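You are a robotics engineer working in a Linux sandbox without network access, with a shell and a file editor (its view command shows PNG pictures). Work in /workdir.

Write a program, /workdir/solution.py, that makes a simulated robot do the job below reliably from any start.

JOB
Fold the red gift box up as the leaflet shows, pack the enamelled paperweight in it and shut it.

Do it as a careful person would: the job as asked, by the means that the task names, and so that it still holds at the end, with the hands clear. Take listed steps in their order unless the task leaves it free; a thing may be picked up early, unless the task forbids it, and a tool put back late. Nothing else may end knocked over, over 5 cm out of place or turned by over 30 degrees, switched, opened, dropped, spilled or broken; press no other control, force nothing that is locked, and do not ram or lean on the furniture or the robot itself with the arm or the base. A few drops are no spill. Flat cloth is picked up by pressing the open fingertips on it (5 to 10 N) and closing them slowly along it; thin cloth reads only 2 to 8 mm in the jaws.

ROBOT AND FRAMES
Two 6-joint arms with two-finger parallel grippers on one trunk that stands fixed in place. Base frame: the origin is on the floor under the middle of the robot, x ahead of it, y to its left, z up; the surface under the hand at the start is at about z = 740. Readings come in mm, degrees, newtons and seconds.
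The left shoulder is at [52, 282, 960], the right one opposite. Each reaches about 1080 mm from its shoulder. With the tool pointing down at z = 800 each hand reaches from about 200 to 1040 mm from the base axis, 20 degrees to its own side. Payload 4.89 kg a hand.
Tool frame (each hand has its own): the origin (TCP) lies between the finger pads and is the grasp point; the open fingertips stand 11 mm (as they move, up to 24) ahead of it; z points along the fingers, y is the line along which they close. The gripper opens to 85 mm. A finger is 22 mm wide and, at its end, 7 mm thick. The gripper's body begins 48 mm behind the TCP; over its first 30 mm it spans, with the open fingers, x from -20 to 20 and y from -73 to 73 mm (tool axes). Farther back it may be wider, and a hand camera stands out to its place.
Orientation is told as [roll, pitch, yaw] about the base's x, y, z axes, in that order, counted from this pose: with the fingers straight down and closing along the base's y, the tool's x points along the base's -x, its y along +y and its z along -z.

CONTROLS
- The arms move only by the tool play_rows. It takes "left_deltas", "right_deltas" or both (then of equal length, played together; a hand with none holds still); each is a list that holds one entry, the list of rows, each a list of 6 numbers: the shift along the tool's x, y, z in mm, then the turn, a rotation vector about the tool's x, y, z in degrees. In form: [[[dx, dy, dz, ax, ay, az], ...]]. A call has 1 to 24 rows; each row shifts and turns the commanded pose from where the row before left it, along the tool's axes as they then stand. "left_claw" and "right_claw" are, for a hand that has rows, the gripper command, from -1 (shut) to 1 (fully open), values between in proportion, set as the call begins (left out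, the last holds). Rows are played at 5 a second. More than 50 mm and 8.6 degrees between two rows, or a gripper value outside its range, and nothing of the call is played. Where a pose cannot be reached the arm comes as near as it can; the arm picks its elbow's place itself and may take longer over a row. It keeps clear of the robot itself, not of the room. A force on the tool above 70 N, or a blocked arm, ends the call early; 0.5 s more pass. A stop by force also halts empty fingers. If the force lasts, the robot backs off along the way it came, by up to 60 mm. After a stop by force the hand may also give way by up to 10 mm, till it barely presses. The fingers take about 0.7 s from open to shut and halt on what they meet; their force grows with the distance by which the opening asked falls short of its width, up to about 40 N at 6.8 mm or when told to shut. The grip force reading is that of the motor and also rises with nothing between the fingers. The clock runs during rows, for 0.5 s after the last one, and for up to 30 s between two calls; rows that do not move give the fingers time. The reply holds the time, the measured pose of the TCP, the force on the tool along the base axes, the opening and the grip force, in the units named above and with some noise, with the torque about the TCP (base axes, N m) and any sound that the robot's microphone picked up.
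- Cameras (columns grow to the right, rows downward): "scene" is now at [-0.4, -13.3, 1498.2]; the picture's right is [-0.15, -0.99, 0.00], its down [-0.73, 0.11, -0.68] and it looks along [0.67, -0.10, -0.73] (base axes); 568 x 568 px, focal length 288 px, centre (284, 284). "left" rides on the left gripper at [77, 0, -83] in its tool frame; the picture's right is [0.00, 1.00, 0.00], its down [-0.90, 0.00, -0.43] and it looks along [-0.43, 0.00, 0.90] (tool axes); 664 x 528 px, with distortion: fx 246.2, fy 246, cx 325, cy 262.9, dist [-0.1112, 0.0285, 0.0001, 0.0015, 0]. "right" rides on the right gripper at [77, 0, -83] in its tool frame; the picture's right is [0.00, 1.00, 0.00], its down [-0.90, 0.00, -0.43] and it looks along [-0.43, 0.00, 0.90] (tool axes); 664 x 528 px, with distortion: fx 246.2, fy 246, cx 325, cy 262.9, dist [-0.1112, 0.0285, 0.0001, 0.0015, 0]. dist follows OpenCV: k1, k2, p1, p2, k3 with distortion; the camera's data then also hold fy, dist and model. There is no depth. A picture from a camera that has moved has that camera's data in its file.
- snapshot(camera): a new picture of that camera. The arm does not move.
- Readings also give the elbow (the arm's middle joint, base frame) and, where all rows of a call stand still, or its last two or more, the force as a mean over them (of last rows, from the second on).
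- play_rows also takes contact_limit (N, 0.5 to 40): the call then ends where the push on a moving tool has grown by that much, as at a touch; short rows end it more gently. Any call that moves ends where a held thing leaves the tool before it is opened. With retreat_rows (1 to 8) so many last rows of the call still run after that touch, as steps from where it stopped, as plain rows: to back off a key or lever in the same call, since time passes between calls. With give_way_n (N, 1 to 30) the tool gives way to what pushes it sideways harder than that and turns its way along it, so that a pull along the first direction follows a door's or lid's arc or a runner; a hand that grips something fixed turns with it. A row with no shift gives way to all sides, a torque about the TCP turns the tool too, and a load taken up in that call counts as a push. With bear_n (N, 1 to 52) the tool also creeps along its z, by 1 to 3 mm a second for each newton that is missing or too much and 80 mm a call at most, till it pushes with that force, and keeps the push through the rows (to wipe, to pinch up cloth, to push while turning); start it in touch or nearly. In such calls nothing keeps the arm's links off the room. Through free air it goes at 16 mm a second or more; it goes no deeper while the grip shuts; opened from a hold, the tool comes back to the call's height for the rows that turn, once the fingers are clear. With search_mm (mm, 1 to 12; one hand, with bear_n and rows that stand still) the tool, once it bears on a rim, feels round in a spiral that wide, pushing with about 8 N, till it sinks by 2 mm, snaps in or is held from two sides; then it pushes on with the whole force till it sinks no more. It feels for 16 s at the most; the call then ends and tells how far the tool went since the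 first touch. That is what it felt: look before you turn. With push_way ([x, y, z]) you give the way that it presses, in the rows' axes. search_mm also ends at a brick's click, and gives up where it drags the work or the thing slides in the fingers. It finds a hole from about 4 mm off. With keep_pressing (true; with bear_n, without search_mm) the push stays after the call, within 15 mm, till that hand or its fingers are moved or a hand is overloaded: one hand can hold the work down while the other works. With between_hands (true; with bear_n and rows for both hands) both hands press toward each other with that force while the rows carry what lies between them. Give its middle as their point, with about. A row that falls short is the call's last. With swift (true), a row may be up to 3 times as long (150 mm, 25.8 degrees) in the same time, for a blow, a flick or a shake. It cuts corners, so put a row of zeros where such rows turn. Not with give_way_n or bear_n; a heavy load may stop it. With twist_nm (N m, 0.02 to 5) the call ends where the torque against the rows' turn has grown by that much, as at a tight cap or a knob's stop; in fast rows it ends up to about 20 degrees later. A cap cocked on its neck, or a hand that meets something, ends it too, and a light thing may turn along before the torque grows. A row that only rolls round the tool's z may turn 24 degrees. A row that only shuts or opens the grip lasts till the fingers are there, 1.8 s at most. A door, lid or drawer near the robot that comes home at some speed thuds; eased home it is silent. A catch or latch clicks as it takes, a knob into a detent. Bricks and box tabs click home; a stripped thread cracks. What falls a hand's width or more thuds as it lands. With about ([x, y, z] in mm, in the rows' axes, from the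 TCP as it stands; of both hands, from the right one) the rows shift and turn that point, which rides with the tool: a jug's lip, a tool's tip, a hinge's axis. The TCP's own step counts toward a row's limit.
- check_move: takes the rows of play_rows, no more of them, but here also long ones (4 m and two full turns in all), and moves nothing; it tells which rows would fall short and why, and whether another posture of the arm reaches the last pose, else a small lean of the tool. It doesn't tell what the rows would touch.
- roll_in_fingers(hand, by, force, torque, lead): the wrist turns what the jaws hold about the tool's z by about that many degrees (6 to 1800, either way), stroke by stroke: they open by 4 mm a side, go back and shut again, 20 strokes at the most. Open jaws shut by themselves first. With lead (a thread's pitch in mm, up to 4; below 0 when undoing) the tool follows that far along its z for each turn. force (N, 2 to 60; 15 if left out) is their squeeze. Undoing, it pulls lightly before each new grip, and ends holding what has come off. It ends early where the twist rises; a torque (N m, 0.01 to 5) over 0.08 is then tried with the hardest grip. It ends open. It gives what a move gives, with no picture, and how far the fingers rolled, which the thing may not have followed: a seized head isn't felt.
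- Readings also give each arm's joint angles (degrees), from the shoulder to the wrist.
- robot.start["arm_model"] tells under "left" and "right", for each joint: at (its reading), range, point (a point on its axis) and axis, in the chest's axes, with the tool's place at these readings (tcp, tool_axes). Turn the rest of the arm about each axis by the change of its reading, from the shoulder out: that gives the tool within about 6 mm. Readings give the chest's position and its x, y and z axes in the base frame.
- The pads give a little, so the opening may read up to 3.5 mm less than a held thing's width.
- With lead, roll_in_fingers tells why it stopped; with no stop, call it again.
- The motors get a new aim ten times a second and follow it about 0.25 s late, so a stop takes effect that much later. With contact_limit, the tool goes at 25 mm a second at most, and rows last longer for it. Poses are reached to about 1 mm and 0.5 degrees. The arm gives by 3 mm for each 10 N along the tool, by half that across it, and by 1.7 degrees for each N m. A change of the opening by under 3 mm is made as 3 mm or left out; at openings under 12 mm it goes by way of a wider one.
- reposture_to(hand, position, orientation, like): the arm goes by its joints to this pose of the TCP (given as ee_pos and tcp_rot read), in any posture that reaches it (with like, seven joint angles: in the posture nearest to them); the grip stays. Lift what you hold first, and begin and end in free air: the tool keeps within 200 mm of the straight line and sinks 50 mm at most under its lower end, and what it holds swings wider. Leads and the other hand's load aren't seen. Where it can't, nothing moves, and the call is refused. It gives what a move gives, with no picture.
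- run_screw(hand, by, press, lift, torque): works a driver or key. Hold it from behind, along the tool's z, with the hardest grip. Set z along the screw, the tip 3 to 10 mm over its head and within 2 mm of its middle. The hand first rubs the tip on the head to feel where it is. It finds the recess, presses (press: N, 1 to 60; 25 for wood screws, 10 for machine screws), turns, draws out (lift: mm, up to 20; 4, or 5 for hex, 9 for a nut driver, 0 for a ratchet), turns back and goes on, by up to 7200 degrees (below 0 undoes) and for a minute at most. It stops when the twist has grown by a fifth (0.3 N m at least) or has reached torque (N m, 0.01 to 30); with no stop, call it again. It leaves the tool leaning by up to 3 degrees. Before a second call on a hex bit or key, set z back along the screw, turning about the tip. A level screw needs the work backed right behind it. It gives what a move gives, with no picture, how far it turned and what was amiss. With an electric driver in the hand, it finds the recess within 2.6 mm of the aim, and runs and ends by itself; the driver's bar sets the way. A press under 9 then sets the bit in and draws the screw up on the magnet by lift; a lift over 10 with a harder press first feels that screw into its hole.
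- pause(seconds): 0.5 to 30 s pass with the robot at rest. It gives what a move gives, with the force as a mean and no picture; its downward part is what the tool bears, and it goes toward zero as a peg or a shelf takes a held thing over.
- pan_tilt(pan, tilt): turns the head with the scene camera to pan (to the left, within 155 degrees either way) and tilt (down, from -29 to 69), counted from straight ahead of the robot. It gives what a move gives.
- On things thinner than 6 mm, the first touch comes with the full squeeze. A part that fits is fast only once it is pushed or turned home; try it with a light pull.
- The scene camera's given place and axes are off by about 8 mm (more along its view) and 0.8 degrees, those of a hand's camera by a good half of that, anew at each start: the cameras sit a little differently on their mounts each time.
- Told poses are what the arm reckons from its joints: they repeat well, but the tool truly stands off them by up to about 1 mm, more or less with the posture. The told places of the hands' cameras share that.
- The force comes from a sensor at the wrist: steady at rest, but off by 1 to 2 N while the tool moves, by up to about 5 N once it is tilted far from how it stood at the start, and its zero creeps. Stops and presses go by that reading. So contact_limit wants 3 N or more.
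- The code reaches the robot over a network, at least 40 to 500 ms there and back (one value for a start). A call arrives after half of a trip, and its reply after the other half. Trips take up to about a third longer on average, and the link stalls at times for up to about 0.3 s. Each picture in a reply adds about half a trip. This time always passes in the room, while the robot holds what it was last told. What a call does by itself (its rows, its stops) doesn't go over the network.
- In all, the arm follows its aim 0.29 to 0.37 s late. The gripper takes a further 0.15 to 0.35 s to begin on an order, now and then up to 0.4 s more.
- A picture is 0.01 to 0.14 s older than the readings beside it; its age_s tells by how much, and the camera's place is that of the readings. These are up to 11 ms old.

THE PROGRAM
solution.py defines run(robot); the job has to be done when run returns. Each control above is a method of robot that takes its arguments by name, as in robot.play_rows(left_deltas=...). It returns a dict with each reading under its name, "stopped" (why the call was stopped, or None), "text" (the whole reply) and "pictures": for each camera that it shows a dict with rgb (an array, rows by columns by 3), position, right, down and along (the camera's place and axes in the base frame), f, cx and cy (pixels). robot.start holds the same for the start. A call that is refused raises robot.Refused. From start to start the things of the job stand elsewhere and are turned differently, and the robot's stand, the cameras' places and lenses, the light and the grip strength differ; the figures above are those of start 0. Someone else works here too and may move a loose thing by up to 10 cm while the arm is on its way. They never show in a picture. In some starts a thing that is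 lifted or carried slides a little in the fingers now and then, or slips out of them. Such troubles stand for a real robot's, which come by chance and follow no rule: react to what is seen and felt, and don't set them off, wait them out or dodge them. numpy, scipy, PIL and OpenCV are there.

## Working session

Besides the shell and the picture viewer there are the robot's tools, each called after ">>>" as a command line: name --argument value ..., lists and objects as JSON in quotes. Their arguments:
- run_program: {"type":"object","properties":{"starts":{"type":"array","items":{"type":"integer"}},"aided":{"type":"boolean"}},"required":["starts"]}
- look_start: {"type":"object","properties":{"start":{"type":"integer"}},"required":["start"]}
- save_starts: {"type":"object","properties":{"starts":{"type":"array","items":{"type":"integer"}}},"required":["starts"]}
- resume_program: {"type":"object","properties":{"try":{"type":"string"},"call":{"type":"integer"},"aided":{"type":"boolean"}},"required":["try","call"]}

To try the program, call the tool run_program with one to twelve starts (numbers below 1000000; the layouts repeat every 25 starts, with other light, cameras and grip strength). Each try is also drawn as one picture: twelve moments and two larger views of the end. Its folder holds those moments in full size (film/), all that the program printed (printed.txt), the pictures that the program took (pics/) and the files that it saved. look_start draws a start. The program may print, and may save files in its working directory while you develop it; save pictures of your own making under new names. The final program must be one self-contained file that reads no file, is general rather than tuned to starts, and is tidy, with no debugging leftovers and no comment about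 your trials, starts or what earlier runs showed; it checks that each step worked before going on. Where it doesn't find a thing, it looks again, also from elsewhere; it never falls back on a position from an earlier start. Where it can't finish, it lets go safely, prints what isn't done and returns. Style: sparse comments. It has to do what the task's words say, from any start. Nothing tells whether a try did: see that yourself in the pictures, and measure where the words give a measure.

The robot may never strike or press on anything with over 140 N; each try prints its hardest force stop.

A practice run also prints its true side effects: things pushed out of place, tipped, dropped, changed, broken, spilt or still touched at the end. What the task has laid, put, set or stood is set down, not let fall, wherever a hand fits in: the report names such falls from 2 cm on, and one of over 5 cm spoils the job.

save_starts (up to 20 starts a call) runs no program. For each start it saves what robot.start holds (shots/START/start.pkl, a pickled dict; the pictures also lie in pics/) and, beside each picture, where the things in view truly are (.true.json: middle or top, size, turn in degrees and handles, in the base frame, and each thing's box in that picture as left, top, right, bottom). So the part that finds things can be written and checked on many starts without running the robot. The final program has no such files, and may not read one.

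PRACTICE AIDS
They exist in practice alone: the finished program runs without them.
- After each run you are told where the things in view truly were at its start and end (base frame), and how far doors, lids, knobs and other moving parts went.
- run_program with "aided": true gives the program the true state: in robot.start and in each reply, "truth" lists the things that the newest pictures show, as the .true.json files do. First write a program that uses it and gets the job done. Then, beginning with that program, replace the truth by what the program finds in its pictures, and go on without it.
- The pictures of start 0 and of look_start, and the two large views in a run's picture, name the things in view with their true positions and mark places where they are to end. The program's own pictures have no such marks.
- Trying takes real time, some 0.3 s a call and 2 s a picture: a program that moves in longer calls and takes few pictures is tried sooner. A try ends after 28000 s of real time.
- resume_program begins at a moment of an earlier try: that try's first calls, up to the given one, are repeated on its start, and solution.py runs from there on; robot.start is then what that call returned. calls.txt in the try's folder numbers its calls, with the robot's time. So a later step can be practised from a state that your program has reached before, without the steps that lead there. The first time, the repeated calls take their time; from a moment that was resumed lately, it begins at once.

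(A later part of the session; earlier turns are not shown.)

```bash
cd /workdir && cat src/c_scene.py src/d_arms.py
```

```text
class Table:
    """Where the table top is and what stands on it, from a scene picture."""

    STEP = 4.0
    XS, YS = np.arange(100, 1250, STEP), np.arange(-700, 700, STEP)

    def __init__(self, view, box):
        top = view.from_above(self.XS, self.YS) + 8
        grid = np.stack(np.meshgrid(self.XS, self.YS, indexing='ij'), -1)
        middle = box.world([0, 44, 0])[:2]
        red = np.uint8((top[..., 0] - top[..., 1]) / (top[..., 0] + top[..., 1] + 4) > RED)
        _, blobs = cv2.connectedComponents(cv2.morphologyEx(red, cv2.MORPH_CLOSE, np.ones((3, 3), np.uint8)))
        own = blobs[(np.linalg.norm(grid - middle, axis=-1) < 60) & (red > 0)]
        card = cv2.dilate(np.uint8(np.isin(blobs, own)), np.ones((5, 5), np.uint8)) > 0
        brightness = np.log(top[..., 1])
        self.inward, self.edge = self.front_edge(np.where(card, np.nan, brightness), middle)

        tint = cv2.GaussianBlur(np.log(top[..., 2]) - brightness, (0, 0), 1.0)
        depth, along = self.support(grid), (grid - middle) @ (self.inward[::-1] * [-1, 1])
        strip = ~card & (depth > 15) & (depth < 300) & (np.abs(along) < 450)
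        terms = np.clip(along / 450, -1, 1)[..., None] ** np.arange(3)
        wood = strip
        for _ in range(4):
            excess = tint - terms @ np.linalg.lstsq(terms[wood], tint[wood], rcond=None)[0]
            wood = strip & (np.abs(excess) < 0.06)
        things = np.uint8((excess > 0.11) & ~card & (depth > 20))
        things = cv2.morphologyEx(things, cv2.MORPH_OPEN, np.ones((3, 3), np.uint8))
        things = cv2.morphologyEx(things, cv2.MORPH_CLOSE, np.ones((9, 9), np.uint8))
        things[self.XS < BEAM] = 1
        self.room = self.STEP * (cv2.distanceTransform(1 - things, cv2.DIST_L2, 5)
                                 - cv2.distanceTransform(things, cv2.DIST_L2, 5))

    def pixels(self, points):
        return (points[..., 1::-1] - [self.YS[0], self.XS[0]]) / self.STEP

    def front_edge(self, brightness, middle):
        """The first long, straight step in brightness between the box and the robot."""
        depths, along = np.arange(10, 450, 2.0), np.arange(-400, 401, 8.0)
        bearings = np.arange(-60, 60.1, 0.5)
        steps = []
        for bearing in bearings:
            c, s = cs(bearing)
            lines = middle + depths[:, None, None] * [-c, -s] + along[:, None] * [-s, c]
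            values = sample(brightness, self.pixels(lines))
            steps.append(np.abs(np.nan_to_num(np.clip(values[:-4] - values[4:], -0.3, 0.3)).mean(1)))
        steps = np.array(steps)
        first = (steps.max(0)[:-10] > 0.65 * steps.max()).argmax()
        near = steps[:, first:first + 10] * 0.98 ** np.arange(10)
        k, d = np.unravel_index(near.argmax(), near.shape)
        inward = np.array(cs(bearings[k]))
        return inward, middle @ inward - depths[first + d + 2]

    def support(self, points):
        """How far points lie behind the table's front edge."""
        return points[..., :2] @ self.inward - self.edge

    def clearance(self, points):
        return sample(self.room, self.pixels(points), 0)


def find_weight(view, table, near, shift):
    """The paperweight, told by its blue top, within a shift of near; None if it is not there."""
    light = np.log(view.rgb + 12)
    blueness = np.clip(2 * light[..., 2] - light[..., 0] - light[..., 1], -0.8, 0.6)
    # The robot's joint caps are blue too, but much paler.
    blueness[cv2.blur(np.float32((blueness > 0.3) & (view.rgb[..., 1] > 80)), (5, 5)) > 0.9] = -0.8

    def best(centre, shift, step, twists):
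        reach = np.arange(-shift - 90, shift + 91, step)
        grid = np.stack(np.meshgrid(reach, reach, [WEIGHT_HEIGHT], indexing='ij'), -1)[:, :, 0]
        found = []
        for twist in twists:
            place = centre.child(0, 0, twist)
            top = np.nan_to_num(sample(blueness, view.project(place.world(grid))), nan=-0.5)

            def patch(length, width, x=0, y=0):
                mean = cv2.blur(top, (2 * round(width / step / 2) + 1, 2 * round(length / step / 2) + 1))
                return np.roll(mean, (round(x / step), round(y / step)), (0, 1))
            around = [patch(120, 8, y=d) for d in (-24, 24)] + [patch(8, 30, x=d) for d in (-68, 68)]
            scores = patch(120, 30) - (np.max(around, 0) + np.mean(around, 0)) / 2
            scores[(np.abs(grid[..., :2]).max(-1) > shift) | (table.support(place.world(grid)) < 0)] = -9
            found.append((scores.max(), place.child(*grid.reshape(-1, 3)[scores.argmax(), :2], 0)))
        return max(found, key=lambda item: item[0])

    _, rough = best(near, shift, 4.0, range(0, 180, 6))
    score, place = best(rough, 8, 1.0, range(-6, 7))
    return place if score > 0.22 else None


def read_angle(view, box, name):
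    """The angle at which a panel's cut edge shows as a pale line on the card or as its rim; 0 if it does not show."""
    card = np.clip((view.redness - 0.15) / 0.25, 0, 1)
    # A wing's edge runs out from its hinge, so its direction tells more than its place.
    shifts = np.arange(-5, 5.1, 0.5) if 'wing' in name else [0]

    def plainness(angle, start, end):
        points = box.world(on_panel(fold_frames({**box.angles, name: angle})[name], np.linspace(start, end, 24)))
        pixels = view.project(points)
        way = pixels[-1] - pixels[0]
        width = max(2.5, 3.5 * view.focal[0] / np.linalg.norm(points[12] - view.position))
        offsets = np.add.outer([0, width, -width], shifts)
        probes = pixels + offsets[..., None, None] * way[::-1] * [1, -1] / np.linalg.norm(way)
        line, *beside = sample(view.redness, probes, 0).mean(-1)
        rim, *around = sample(card, probes, 0).mean(-1)
        return np.max(4 * np.maximum(np.min(beside, 0) - line, 0) + (np.mean(around, 0) - rim) * ('ear' not in name))

    candidates, edge = np.arange(0, 126, 1.5), CUT_EDGES[name]
    scores = [sum(plainness(angle, *ends) for ends in zip(edge, edge[1:])) for angle in candidates]
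    scores = np.convolve(scores, np.ones(3) / 3, 'same')
    return candidates[scores.argmax()] if scores.max() > 0.1 else 0.0


# ---------------------------------------------------------------- moving

DOWN = np.diag([-1.0, 1.0, -1.0])
SHOULDER = np.array([60.0, 420.0, 960.0])


def tool_axes(pose):
    return turn([-pose[5], pose[4], 0]) @ turn([0, 0, pose[3] - 180]) @ DOWN


def pose_of(tip, camera, ahead):
    """The pose of a tool whose x and z axes are camera and ahead."""
    slant = np.linalg.norm(ahead[:2]) + 1e-9
    lean = -ahead[:2] / slant * np.degrees(np.arctan2(slant, -ahead[2]))
    x, y, _ = turn([lean[1], -lean[0], 0]) @ camera
    return np.r_[tip, np.degrees(np.arctan2(y, x)), lean]


def astride(panel, angles, x, y, off=0, tilt=0):
    """Box-frame pose of fingers that straddle a panel of the cover from above; tilt leans them toward its +x."""
    axes, shift = fold_frames(angles)[panel]
    c, s = cs(tilt)
    return pose_of(axes @ [x, y, off] + shift, axes @ [-c, s, 0], axes @ [-s, -c, 0])


def leaning(bearing, angle):
    """Camera bearing and lean of a tool whose top and camera point the same way."""
    c, s = cs(bearing)
    return bearing, angle * c, angle * s


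def at_height(pose, z):
    return np.r_[pose[:2], TABLE + z, pose[3:]]


def short_tips(opening):
    """How far open fingertips stand behind shut ones."""
    return np.interp(opening, [20, 43, 60, 72, 85], [0, 1, 3.7, 7, 13])


def posture(hand, poses):
    """Bearing of the arm's plane and distance from its shoulder to its first wrist joint."""
    lean = np.radians(poses[..., 4:])
    size = np.linalg.norm(lean, axis=-1, keepdims=True)
    up = np.concatenate([lean * np.sinc(size / np.pi), np.cos(size)], -1)
    x, y, z = np.moveaxis(poses[..., :3] + 266 * up - SHOULDER * [1, SIGN[hand], 1], -1, 0)
    radius = np.maximum(np.hypot(x, y), 134)
    bearing = np.arctan2(y, x) + SIGN[hand] * np.arcsin(133 / radius)
    tilt = np.arctan2(up[..., 0] * np.cos(bearing) + up[..., 1] * np.sin(bearing), up[..., 2])
    ahead = np.sqrt(radius ** 2 - 133 ** 2) - 100 * np.cos(tilt)
    return np.degrees(bearing), np.hypot(ahead, z + 100 * np.sin(tilt))


def reach(hand, poses):
    """Millimetres to spare before the arm is stretched out, folded up or at the end of its roll."""
    bearing, stretch = posture(hand, poses)
    roll = np.abs(wrap(poses[..., 3] - bearing))
    return np.minimum(np.minimum(805 - stretch, stretch - 135), 3 * (roll - 12))


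def unwound(hand, pose):
    return np.r_[pose[:3], wrap(pose[3], posture(hand, pose)[0]), pose[4:]]


def row_between(a, b):
    before, after = tool_axes(a), tool_axes(b)
    shift = b[:3] - a[:3] - TIP * (after[:, 2] - before[:, 2])
    return np.r_[shift @ before, Rotation.from_matrix(before.T @ after).as_rotvec(degrees=True)].tolist()


class Arms:
    """Moves the hands through poses as Place.pose gives them."""

    def __init__(self, robot):
        self.robot, self.now = robot, robot.start
        self.aim = {hand: self.measured(hand) for hand in SIGN}
        self.clicks = 0

    def measured(self, hand):
        axes = Rotation.from_euler('xyz', self.now[hand + '_tcp_rot'], degrees=True).as_matrix() @ DOWN
        return unwound(hand, pose_of(self.now[hand + '_ee_pos'] + TIP * axes[:, 2], axes[:, 0], axes[:, 2]))

    def force(self, hand):
        return np.array(self.now[hand + '_force'])

    def width(self, hand):
        return self.now[hand + '_width']

    def note(self, reply):
        self.now = reply
        self.clicks += sum(line.count('click') for line in reply['text'].splitlines() if line.startswith('heard'))

    def pause(self, seconds):
        self.note(self.robot.pause(seconds=seconds))

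    def move(self, hand, *poses, step=45.0, opening=None, rest=0, carrying=False, **options):
        """Go straight from pose to pose; tells whether a contact limit ended the move."""
        path = [self.aim[hand]]
        for pose in poses:
            gap = unwound(hand, pose) - path[-1]
            count = max(np.linalg.norm(gap[:3]) / step, (abs(gap[3]) + np.linalg.norm(gap[4:])) / 8, 1)
            path += list(np.linspace(path[-1], path[-1] + gap, int(np.ceil(count)) + 1)[1:])
        path = path[1:] + path[-1:] * rest
        if opening is not None:
            options[hand + '_claw'] = opening / 42.5 - 1
        while path:
            part, path = path[:24], path[24:]
            rows = [row_between(a, b) for a, b in zip([self.aim[hand]] + part, part)]
            self.note(self.robot.play_rows(**{hand + '_deltas': [rows]}, **options))
            stopped, short = self.now['stopped'], re.search('.*out of reach.*', self.now['text'])
            self.aim[hand] = self.measured(hand) if stopped or short or 'bear_n' in options else part[-1]
            if short:
                raise Trouble(short.group())
            if stopped and 'held thing' in stopped and not carrying:
                # Card that springs off an open finger is reported like a dropped thing.
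                row = re.search(r'row (\d+)', stopped)
                path = part[int(row.group(1)) - 1 if row else -1:] + path
                path.insert(0, (self.aim[hand] + path[0]) / 2)
            elif stopped and 'as was asked' in stopped:
                return True
            elif stopped:
                raise Trouble(stopped)
        return False

    def settle(self, hand, *poses, **options):
        """A move that ends in free air, where the aim is tied to the measured pose again."""
        touched = self.move(hand, *poses, rest=1, **options)
        self.aim[hand] = self.measured(hand)
        return touched

    def grip(self, hand, opening):
        self.move(hand, rest=4, opening=opening)

    def rise(self, hand, height):
        if self.measured(hand)[2] < TABLE + height - 10:
            self.settle(hand, at_height(self.aim[hand], height), step=30)

    def descend(self, hand, pose, careful_from=60):
        """Down to a pose that should be in free air, feeling the way over the last stretch."""
        self.move(hand, at_height(pose, max(careful_from, pose[2] - TABLE)))
        if self.settle(hand, pose, step=10, contact_limit=6):
            raise Trouble(f'the {hand} hand met something on its way down')

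    def bear(self, hand, force, *poses, **options):
        down = (tool_axes(self.aim[hand]).T @ [0, 0, -1]).tolist()
        self.move(hand, *poses, rest=3, bear_n=force, push_way=down, **options)
```

```bash
cd /workdir && cat src/e_plan.py dev.py build.sh res.sh last.sh
```

```text
# ---------------------------------------------------------------- planning

Station = namedtuple('Station', 'worker hold spots')
AFTER_SIDES = ['front ear+', 'front ear-', 'back ear+', 'back ear-', 'front wall',
               'back wall', 'wing+', 'wing-', 'flap', 'pack', 'shut']
RAISED = {'back wall': 45, 'lid': 0}
MIDDLE = np.array([0.0, 44.0, 0.0])
MOST_YAW = 28


def tipped(end, angle, out=0):
    """Grip on a side wall while the tray is tipped up about its back crease."""
    y, z = turn([-angle, 0, 0])[1:, 1:] @ [-51.5 - 0.7 * out, 15.5 + 0.7 * out]
    return 91.5 * end, 56.5 + y, 1.5 + z + min(angle / 20, 1), 90, 0, angle - 45


def stations(task, yaw):
    """Ways to do a task: who works, where the other hand holds, and the worker's outermost poses."""
    kind, s = task.rstrip('+-'), ENDS.get(task[-1], 0)
    if kind == 'side':
        outward, ways = 90 - 90 * s, []
        for worker, k in SIGN.items():
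            askew = k * wrap(yaw + outward - 180)
            if -92 < askew < 20:
                hold, azimuth = (-25 * s, 0, 0, *leaning(k * (0.35 * askew - 58) - yaw, 26)), outward
            elif abs(askew) > 180 - MOST_YAW:
                hold, azimuth = (-35 * s, 0, 0, *leaning(outward - 135 * k, 31)), outward + 180
            else:
                continue
            ways.append(Station(worker, hold, [(152 * s, 0, 0, azimuth), (70 * s, 0, 12, azimuth)]))
        return ways
    if abs(wrap(yaw)) > MOST_YAW:
        return []
    if kind in ('front ear', 'back ear'):
        worker, k = (RIGHT, -1) if kind == 'front ear' else (LEFT, 1)
        spots = [(142 * s, 66 * k, 7, 180), (122 * s, 98 * k, 7, 180), (65 * s, 3 * k, 7, 180)]
        return [Station(worker, (0, -125 * k, 0, *leaning(-90 * k, 28)), spots + [(118 * s, 0, 25, 180)] * (k > 0))]
    if kind == 'back wall':
        return [Station(worker, None, [(0, -20, 0, 90), tipped(end, 0), tipped(end, 97)]) for worker in SIGN for end in (1, -1)]
    in_tray = (0, 10, 0, *leaning(-90, 35))
    if kind == 'wing':
        return [Station(LEFT, in_tray, [astride('lid', RAISED, 135 * s, 230), astride('lid', RAISED, 135 * s, 170),
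                                        astride(task, {**RAISED, task: 128}, 111 * s, 170, tilt=25 * s)])]
    return [{
        'front wall': Station(RIGHT, (0, 28, 0, *leaning(90, 28)), [(0, -165, 0, -90), (0, -33, 49, -90)]),
        'flap': Station(LEFT, in_tray, [astride('flap', RAISED, 0, 270), astride('flap', {'back wall': 32, 'flap': 103}, 0, 220)]),
        'pack': Station(RIGHT, None, [(0, 0, 6, 180), (0, -140, 6, 180)]),
        'shut': Station(LEFT, (0, -58, 40, *leaning(-90, 30)), [(0, 230, 105, 180, 0, 35), (0, 30, 30, 180, 0, 35)]),
    }[kind]]


def leeway(table, station, origins, yaw):
    """Millimetres to spare in reach, room and support for a station, with the box at each origin."""
    place, shifts = Place(0, 0, yaw, TABLE), np.pad(origins, ((0, 0), (0, 4)))
    spare = []
    for hand, spot in [(station.worker, spot) for spot in station.spots] + [(OTHER[station.worker], station.hold)]:
        if spot is not None:
            pose = place.pose(*spot)
            spare += [reach(hand, pose + shifts), reach(hand, at_height(pose, HOVER) + shifts)]
            spare.append(table.clearance(pose + shifts) - 22)
            if spot is station.hold:
                spare.append(table.support(pose + shifts) - 42)
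    return np.min(spare + [table.support(origins) - 70], 0)


def best_leeway(table, task, origins, yaw):
    return np.max([leeway(table, way, origins, yaw) for way in stations(task, yaw)]
                  + [np.full(len(origins), -500.0)], 0)


def footprint(angles):
    frames = fold_frames(angles)
    points = np.vstack([on_panel(frames[name], rim) for name, (rim, _) in RIMS.items()])[:, :2]
    hull = cv2.convexHull(np.float32(points))[:, 0]
    return np.pad(along_outline(hull, 25.0)[0], ((0, 0), (0, 1)))


def room_for(table, outline, origins, yaw):
    return table.clearance(origins[:, None] + Place(0, 0, yaw, 0).world(outline)[:, :2]).min(1)


def choose_place(table, box, tasks, yaws):
    """The place that best suits the first task and, after it, the others."""
    origins, outline = grid_of(np.arange(320, 880, 8.0), np.arange(-280, 380, 10.0)), footprint(box.angles)
    found = []
    for yaw in yaws:
        spare = [best_leeway(table, task, origins, yaw) for task in tasks]
        spare[0] = np.minimum(spare[0], room_for(table, outline, origins, yaw) - 5)
        scores = (2 * np.minimum(spare[0], 10) + np.minimum(np.min(spare, 0), 30)
                  - 0.02 * np.linalg.norm(origins - box.origin[:2], axis=1) - 0.3 * abs(yaw))
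        found.append((scores.max(), Place(*origins[scores.argmax()], yaw, TABLE)))
    return max(found, key=lambda item: item[0])[1]


def plan_carry(table, box, goal, ends):
    """Hand, grip and way for taking the box by a raised side: shift, turn about its middle, shift."""
    twist = wrap(goal.yaw - box.yaw)
    vias, outline = grid_of(np.arange(300, 900, 12.0), np.arange(-300, 400, 14.0)), footprint(box.angles)
    first, last = box.world(MIDDLE)[:2], goal.world(MIDDLE)[:2]
    legs = ([(first + (vias - first) * t, box.yaw) for t in np.arange(1, 7) / 6]
            + [(vias, box.yaw + t) for t in np.linspace(0, twist, int(abs(twist) / 8) + 2)[1:]]
            + [(vias + (last - vias) * t, box.yaw + twist) for t in np.arange(1, 7) / 6])
    legs = [(middles - Place(0, 0, yaw, 0).world(MIDDLE)[:2], middles, yaw) for middles, yaw in legs]
    cost = 0.3 * (np.linalg.norm(vias - first, axis=1) + np.linalg.norm(vias - last, axis=1))
    for origins, middles, yaw in legs:
        cost += np.maximum(20 - room_for(table, outline, origins, yaw), 0) ** 2
        cost += np.maximum(55 - table.support(middles), 0) ** 2
    found = []
    for hand in SIGN:
        for end in ends:
            x = ENDS[end] * (91.5 + 28 / np.tan(np.radians(box.angles['side' + end])))
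            grip = (x, 0, 14, 90 if twist < 0 else 270)
            strain = sum(np.maximum(10 - reach(hand, Place(0, 0, yaw, TABLE).pose(*grip) + np.pad(
                origins, ((0, 0), (0, 4)))), 0) ** 2 for origins, _, yaw in legs + [(box.origin[None, :2], 0, box.yaw)])
            total = cost + 20 * strain
            way = [Place(*origins[total.argmin()], yaw, TABLE) for origins, _, yaw in legs]
            found.append((total.min() - 0.01 * reach(hand, box.pose(*grip)), hand, grip, way))
    return min(found, key=lambda item: item[0])[1:]


def choose_grip(weight, goal):
    """Hand, grip on the paperweight and its way round at the goal; a far one is taken with the tool leaning back."""
    found = []
    for lean in (0, 12, 24, 32, 40):
        for hand in SIGN:
            for azimuth in (0, 180):
                grip = (0, 0, 4 + 11 * cs(lean)[1], azimuth, -lean * cs(azimuth)[0], 0)
                for flip in (0, 180):
                    poses = np.array([unwound(hand, at_height(place.pose(*grip), z))
                                      for place in (weight, goal.child(0, 0, flip)) for z in (4, HOVER)])
                    score = (5 * min(reach(hand, poses).min(), 5) - lean - 20 * (hand == LEFT)
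                             - 0.02 * (abs(poses[0, 3] - poses[2, 3]) + abs(poses[2, 3] - 180)))
                    found.append((score, hand, grip, flip))
    return max(found, key=lambda item: item[0])[1:]


# ======== development overlay ========
import pickle, os, time, traceback
np.set_printoptions(precision=1, suppress=True, linewidth=220)
RESUME = None
STOP_AFTER = None
ONCE = False
_T = {}
_print=print; _NOTES=[]
def print(*a,**k):
    with open('log.txt','a') as f: _print(*a,**k,file=f)
    t=' '.join(map(str,a))
    if t and not t.startswith((' ','*','got')): _NOTES.append(t[:70])
_SH = {'left side':'side-','right side':'side+','left front ear':'front ear-','right front ear':'front ear+','left back ear':'back ear-','right back ear':'back ear+','left lid wing':'wing-','right lid wing':'wing+','lid flap':'flap'}
def _short(n): return ''.join(w[0] for w in n.rstrip('+-').split())+(n[-1] if n[-1] in '+-' else '') if n!='flap' else 'fl'
def _truth(r):
    t=r.get('truth')
    if t:
        t=t['things'] if isinstance(t,dict) else t
        for x in t:
            n=x['name'].replace('red gift box ',''); _T[_SH.get(n,n)]=x
        _T['fresh']={_SH.get(x['name'].replace('red gift box ',''),x['name'].replace('red gift box ','')) for x in t}
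def _angs(): return ' '.join(f"{_short(n)}={_T[n]['now']:.0f}" for n in PANELS if n in _T and abs(_T[n].get('now',0))>.6)
_LAST={}
def _changes():
    out=[]
    for n in PANELS:
        if n in _T and abs(_T[n].get('now',0)-_LAST.get(n,0))>1.5: _LAST[n]=_T[n]['now']; out.append(f"{_short(n)}={_LAST[n]:.0f}")
    w=_T.get('enamelled paperweight')
    if w and np.linalg.norm(np.subtract(w['centre'],_LAST.get('w',0)))>2: _LAST['w']=w['centre']; out.append(f"pw{np.round(w['centre'])}")
    return ' '.join(out)
def _true_box():
    b=_T.get('red gift box')
    if not b: return None
    P=[(0,0)];Q=[b['centre'][:2]]
    for n in ('side-','side+','front wall','back wall'):
        if n in _T['fresh']: P.append(PANELS[n][1][:2]);Q.append(_T[n]['pivot'][:2])
    P=np.array(P,float);Q=np.array(Q,float); a=[np.radians(b['yaw'])]
    if len(P)>2:
        H=(P-P.mean(0)).T@(Q-Q.mean(0)); a.append(np.arctan2(H[0,1]-H[1,0],H[0,0]+H[1,1]))
    yaw=np.degrees(np.angle(np.exp(1j*np.array(a)).sum()))
    return Place(*(Q-P@turn([0,0,yaw])[:2,:2].T).mean(0),yaw,TABLE)
def _err(box):
    t=_true_box()
    return '' if t is None else f"err{t.local(box.origin)[:2]}{wrap(box.yaw-t.yaw):.1f}"
class _Robot:
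    def __init__(s,r): s._r=r; s.start=r.start; s.Refused=r.Refused; s.n=0; s.pics=0; s.clock=0; s.top=0
    def __getattr__(s,k):
        f=getattr(s._r,k)
        def g(**a):
            r=f(**a); _truth(r); s.n+=1; s.clock=r.get('clock',s.clock)
            if r.get('stopped') and 'as was asked' not in r['stopped']: print('   STOP',r['stopped'][:110])
            for l in r['text'].splitlines():
                if l.startswith('heard'): print('  ',l,f'[{s.clock:.0f}]')
            return r
        return g
_look,_do,_move,_find,_see,_survey=Job.look,Job.do,Arms.move,Job.find,Job.see_angle,Job.survey
_J=[None]; _LK=[]
def _save(job,view,tag):
    d=dict(job.__dict__); keep=dict(mounts=job.mounts,angles=job.box.angles,loose=job.box.loose)
    keep['box']=(*job.box.origin[:2],job.box.yaw); keep['camera']=view.name; keep['truth']={k:v for k,v in _T.items()}
    keep['position']=view.position; keep['tag']=tag
    pickle.dump(keep,open(f'look_{job.robot.n:03d}.pkl','wb'))
def look(self,hand,**k):
    b=self.box; v0=self.view; got=[]
    self.view=lambda c:(got.append(v0(c)),got[-1])[1]
    try: return _look(self,hand,**k)
    finally:
        del self.view
        h,s=agreement(got[0],self.box)
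        _LK.append(f"{hand[0]}{self.robot.n}:{h}/{s:.2f} d{self.box.gap(b):.0f} {_err(self.box)}"+''.join(f" {_short(n)}{self.box.angles[n]-_T[n]['now']:+.0f}" for n in SWAYING if n in self.box.angles and n in _T)); _save(self,got[0],self.agenda()[0])
def do(self,task):
    _J[0]=self; _LK.clear(); t0=self.robot.clock
    st={k:v for k,v in self.__dict__.items() if k not in('robot','arms','box','table')}
    if self.box: st['angles'],st['loose']=self.box.angles,self.box.loose
    st['box']=self.box and (*self.box.origin[:2],self.box.yaw); st['table']=self.table and self.table.__dict__; st['aim']=self.arms.aim
    pickle.dump(st,open(f"state_{task.replace(' ','_')}_{t0:.0f}.pkl",'wb'))
    try: _do(self,task)
    except Trouble as e:
        if ONCE: print('TROUBLE',e); raise SystemExit
        raise
    finally:
        est=' '.join(f'{_short(n)}={a:.0f}' for n,a in (self.box.angles if self.box else {}).items() if n in (task,'side'+task[-1]) or (task in('shut','flap') and n in SWAYING))
        print(f"* {task} [{t0:.1f}-{self.robot.clock:.0f}] box{self.box.origin[:2].round() if self.box else ''}{self.box.yaw if self.box else 0:.0f} est {est} | true {_angs()}")
        if _LK: print('    ',' ; '.join(_LK))
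    if task==STOP_AFTER: raise SystemExit
def move(self,hand,*p,**k):
    try: return _move(self,hand,*p,**k)
    finally:
        j=_J[0]
        if j and j.box and j.agenda():
            print(f"      @{self.robot.n} {hand[0]} {j.box.local(self.measured(hand)[:3])} F{self.force(hand)@j.box.axes} w{self.width(hand):.0f}",_changes())
def find(self):
    _find(self); print('   calib',{k:v.round(1).tolist() for k,v in self.mounts.items()},_err(self.box),'edge',round(self.table.edge))
def survey(self):
    _survey(self); print('   survey',self.box.origin[:2].round(),round(self.box.yaw),_err(self.box))
Job.look,Job.do,Arms.move,Job.find,Job.survey=look,do,move,find,survey
for _n in('carry','slide'):
    def _w(f,n):
        def g(self,goal,*a):
            print(f'   {n} {self.box.origin[:2].round()}{self.box.yaw:.0f} -> {goal.origin[:2]}{goal.yaw:.0f}',end=' ')
            try: f(self,goal,*a)
            finally: print(f'got {self.box.origin[:2].round()}{self.box.yaw:.0f}')
        return g
    setattr(Job,_n,_w(getattr(Job,_n),_n))
_fw=find_weight
def find_weight(view,table,near,shift):
    p=_fw(view,table,near,shift); w=_T.get('enamelled paperweight')
    print('   weight',view.name,p and p.origin[:2].round(),(p.origin[:2]-w['centre'][:2],round(wrap(2*(p.yaw-w['yaw']))/2)) if p and w else '')
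    return p
_init,_run=Job.__init__,run
def init(self,robot):
    _init(self,robot)
    if RESUME:
        st=pickle.load(open(RESUME,'rb')); self.arms.aim=st.pop('aim')
        st['box']=Box(*st['box'],st.pop('angles'),st.pop('loose')); t=Table.__new__(Table); t.__dict__.update(st['table']); st['table']=t
        self.__dict__.update(st); robot.clock=robot.start['clock']
Job.__init__=init
def run(robot):
    try: _run(_Robot(robot))
    except SystemExit: pass
    except Exception: print(traceback.format_exc()); _print(traceback.format_exc()[-500:])
    _print(' | '.join(_NOTES)); _print(_angs())
#!/bin/bash
# build.sh final | build.sh dev ['extra python lines']
cd /workdir; cat src/[a-f]_*.py > solution.py
if [ "$1" = dev ]; then cat dev.py >> solution.py; echo "$2" >> solution.py; fi
python3 -c "import ast;ast.parse(open('solution.py').read())" && python3 -m pyflakes solution.py 2>/dev/null | head
#!/bin/bash
# res.sh RUN STATEPATTERN 'extra' : builds the dev program and prints the call to resume from
cd /workdir; d=$(ls -d runs/$1*); f=$(ls $d/state_$2*.pkl | head -1); t=$(echo $f | sed 's/.*_\([0-9]*\).pkl/\1/')
./build.sh dev "RESUME='/workdir/$f'; $3"
echo $d $f; awk -v t=$t '{if ($2>t-3 && $2<t+3) print}' $d/calls.txt
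d=$(ls -d /workdir/runs/${1}* | tail -1); grep -v "^      @" $d/log.txt | cut -c1-${2:-200}
```

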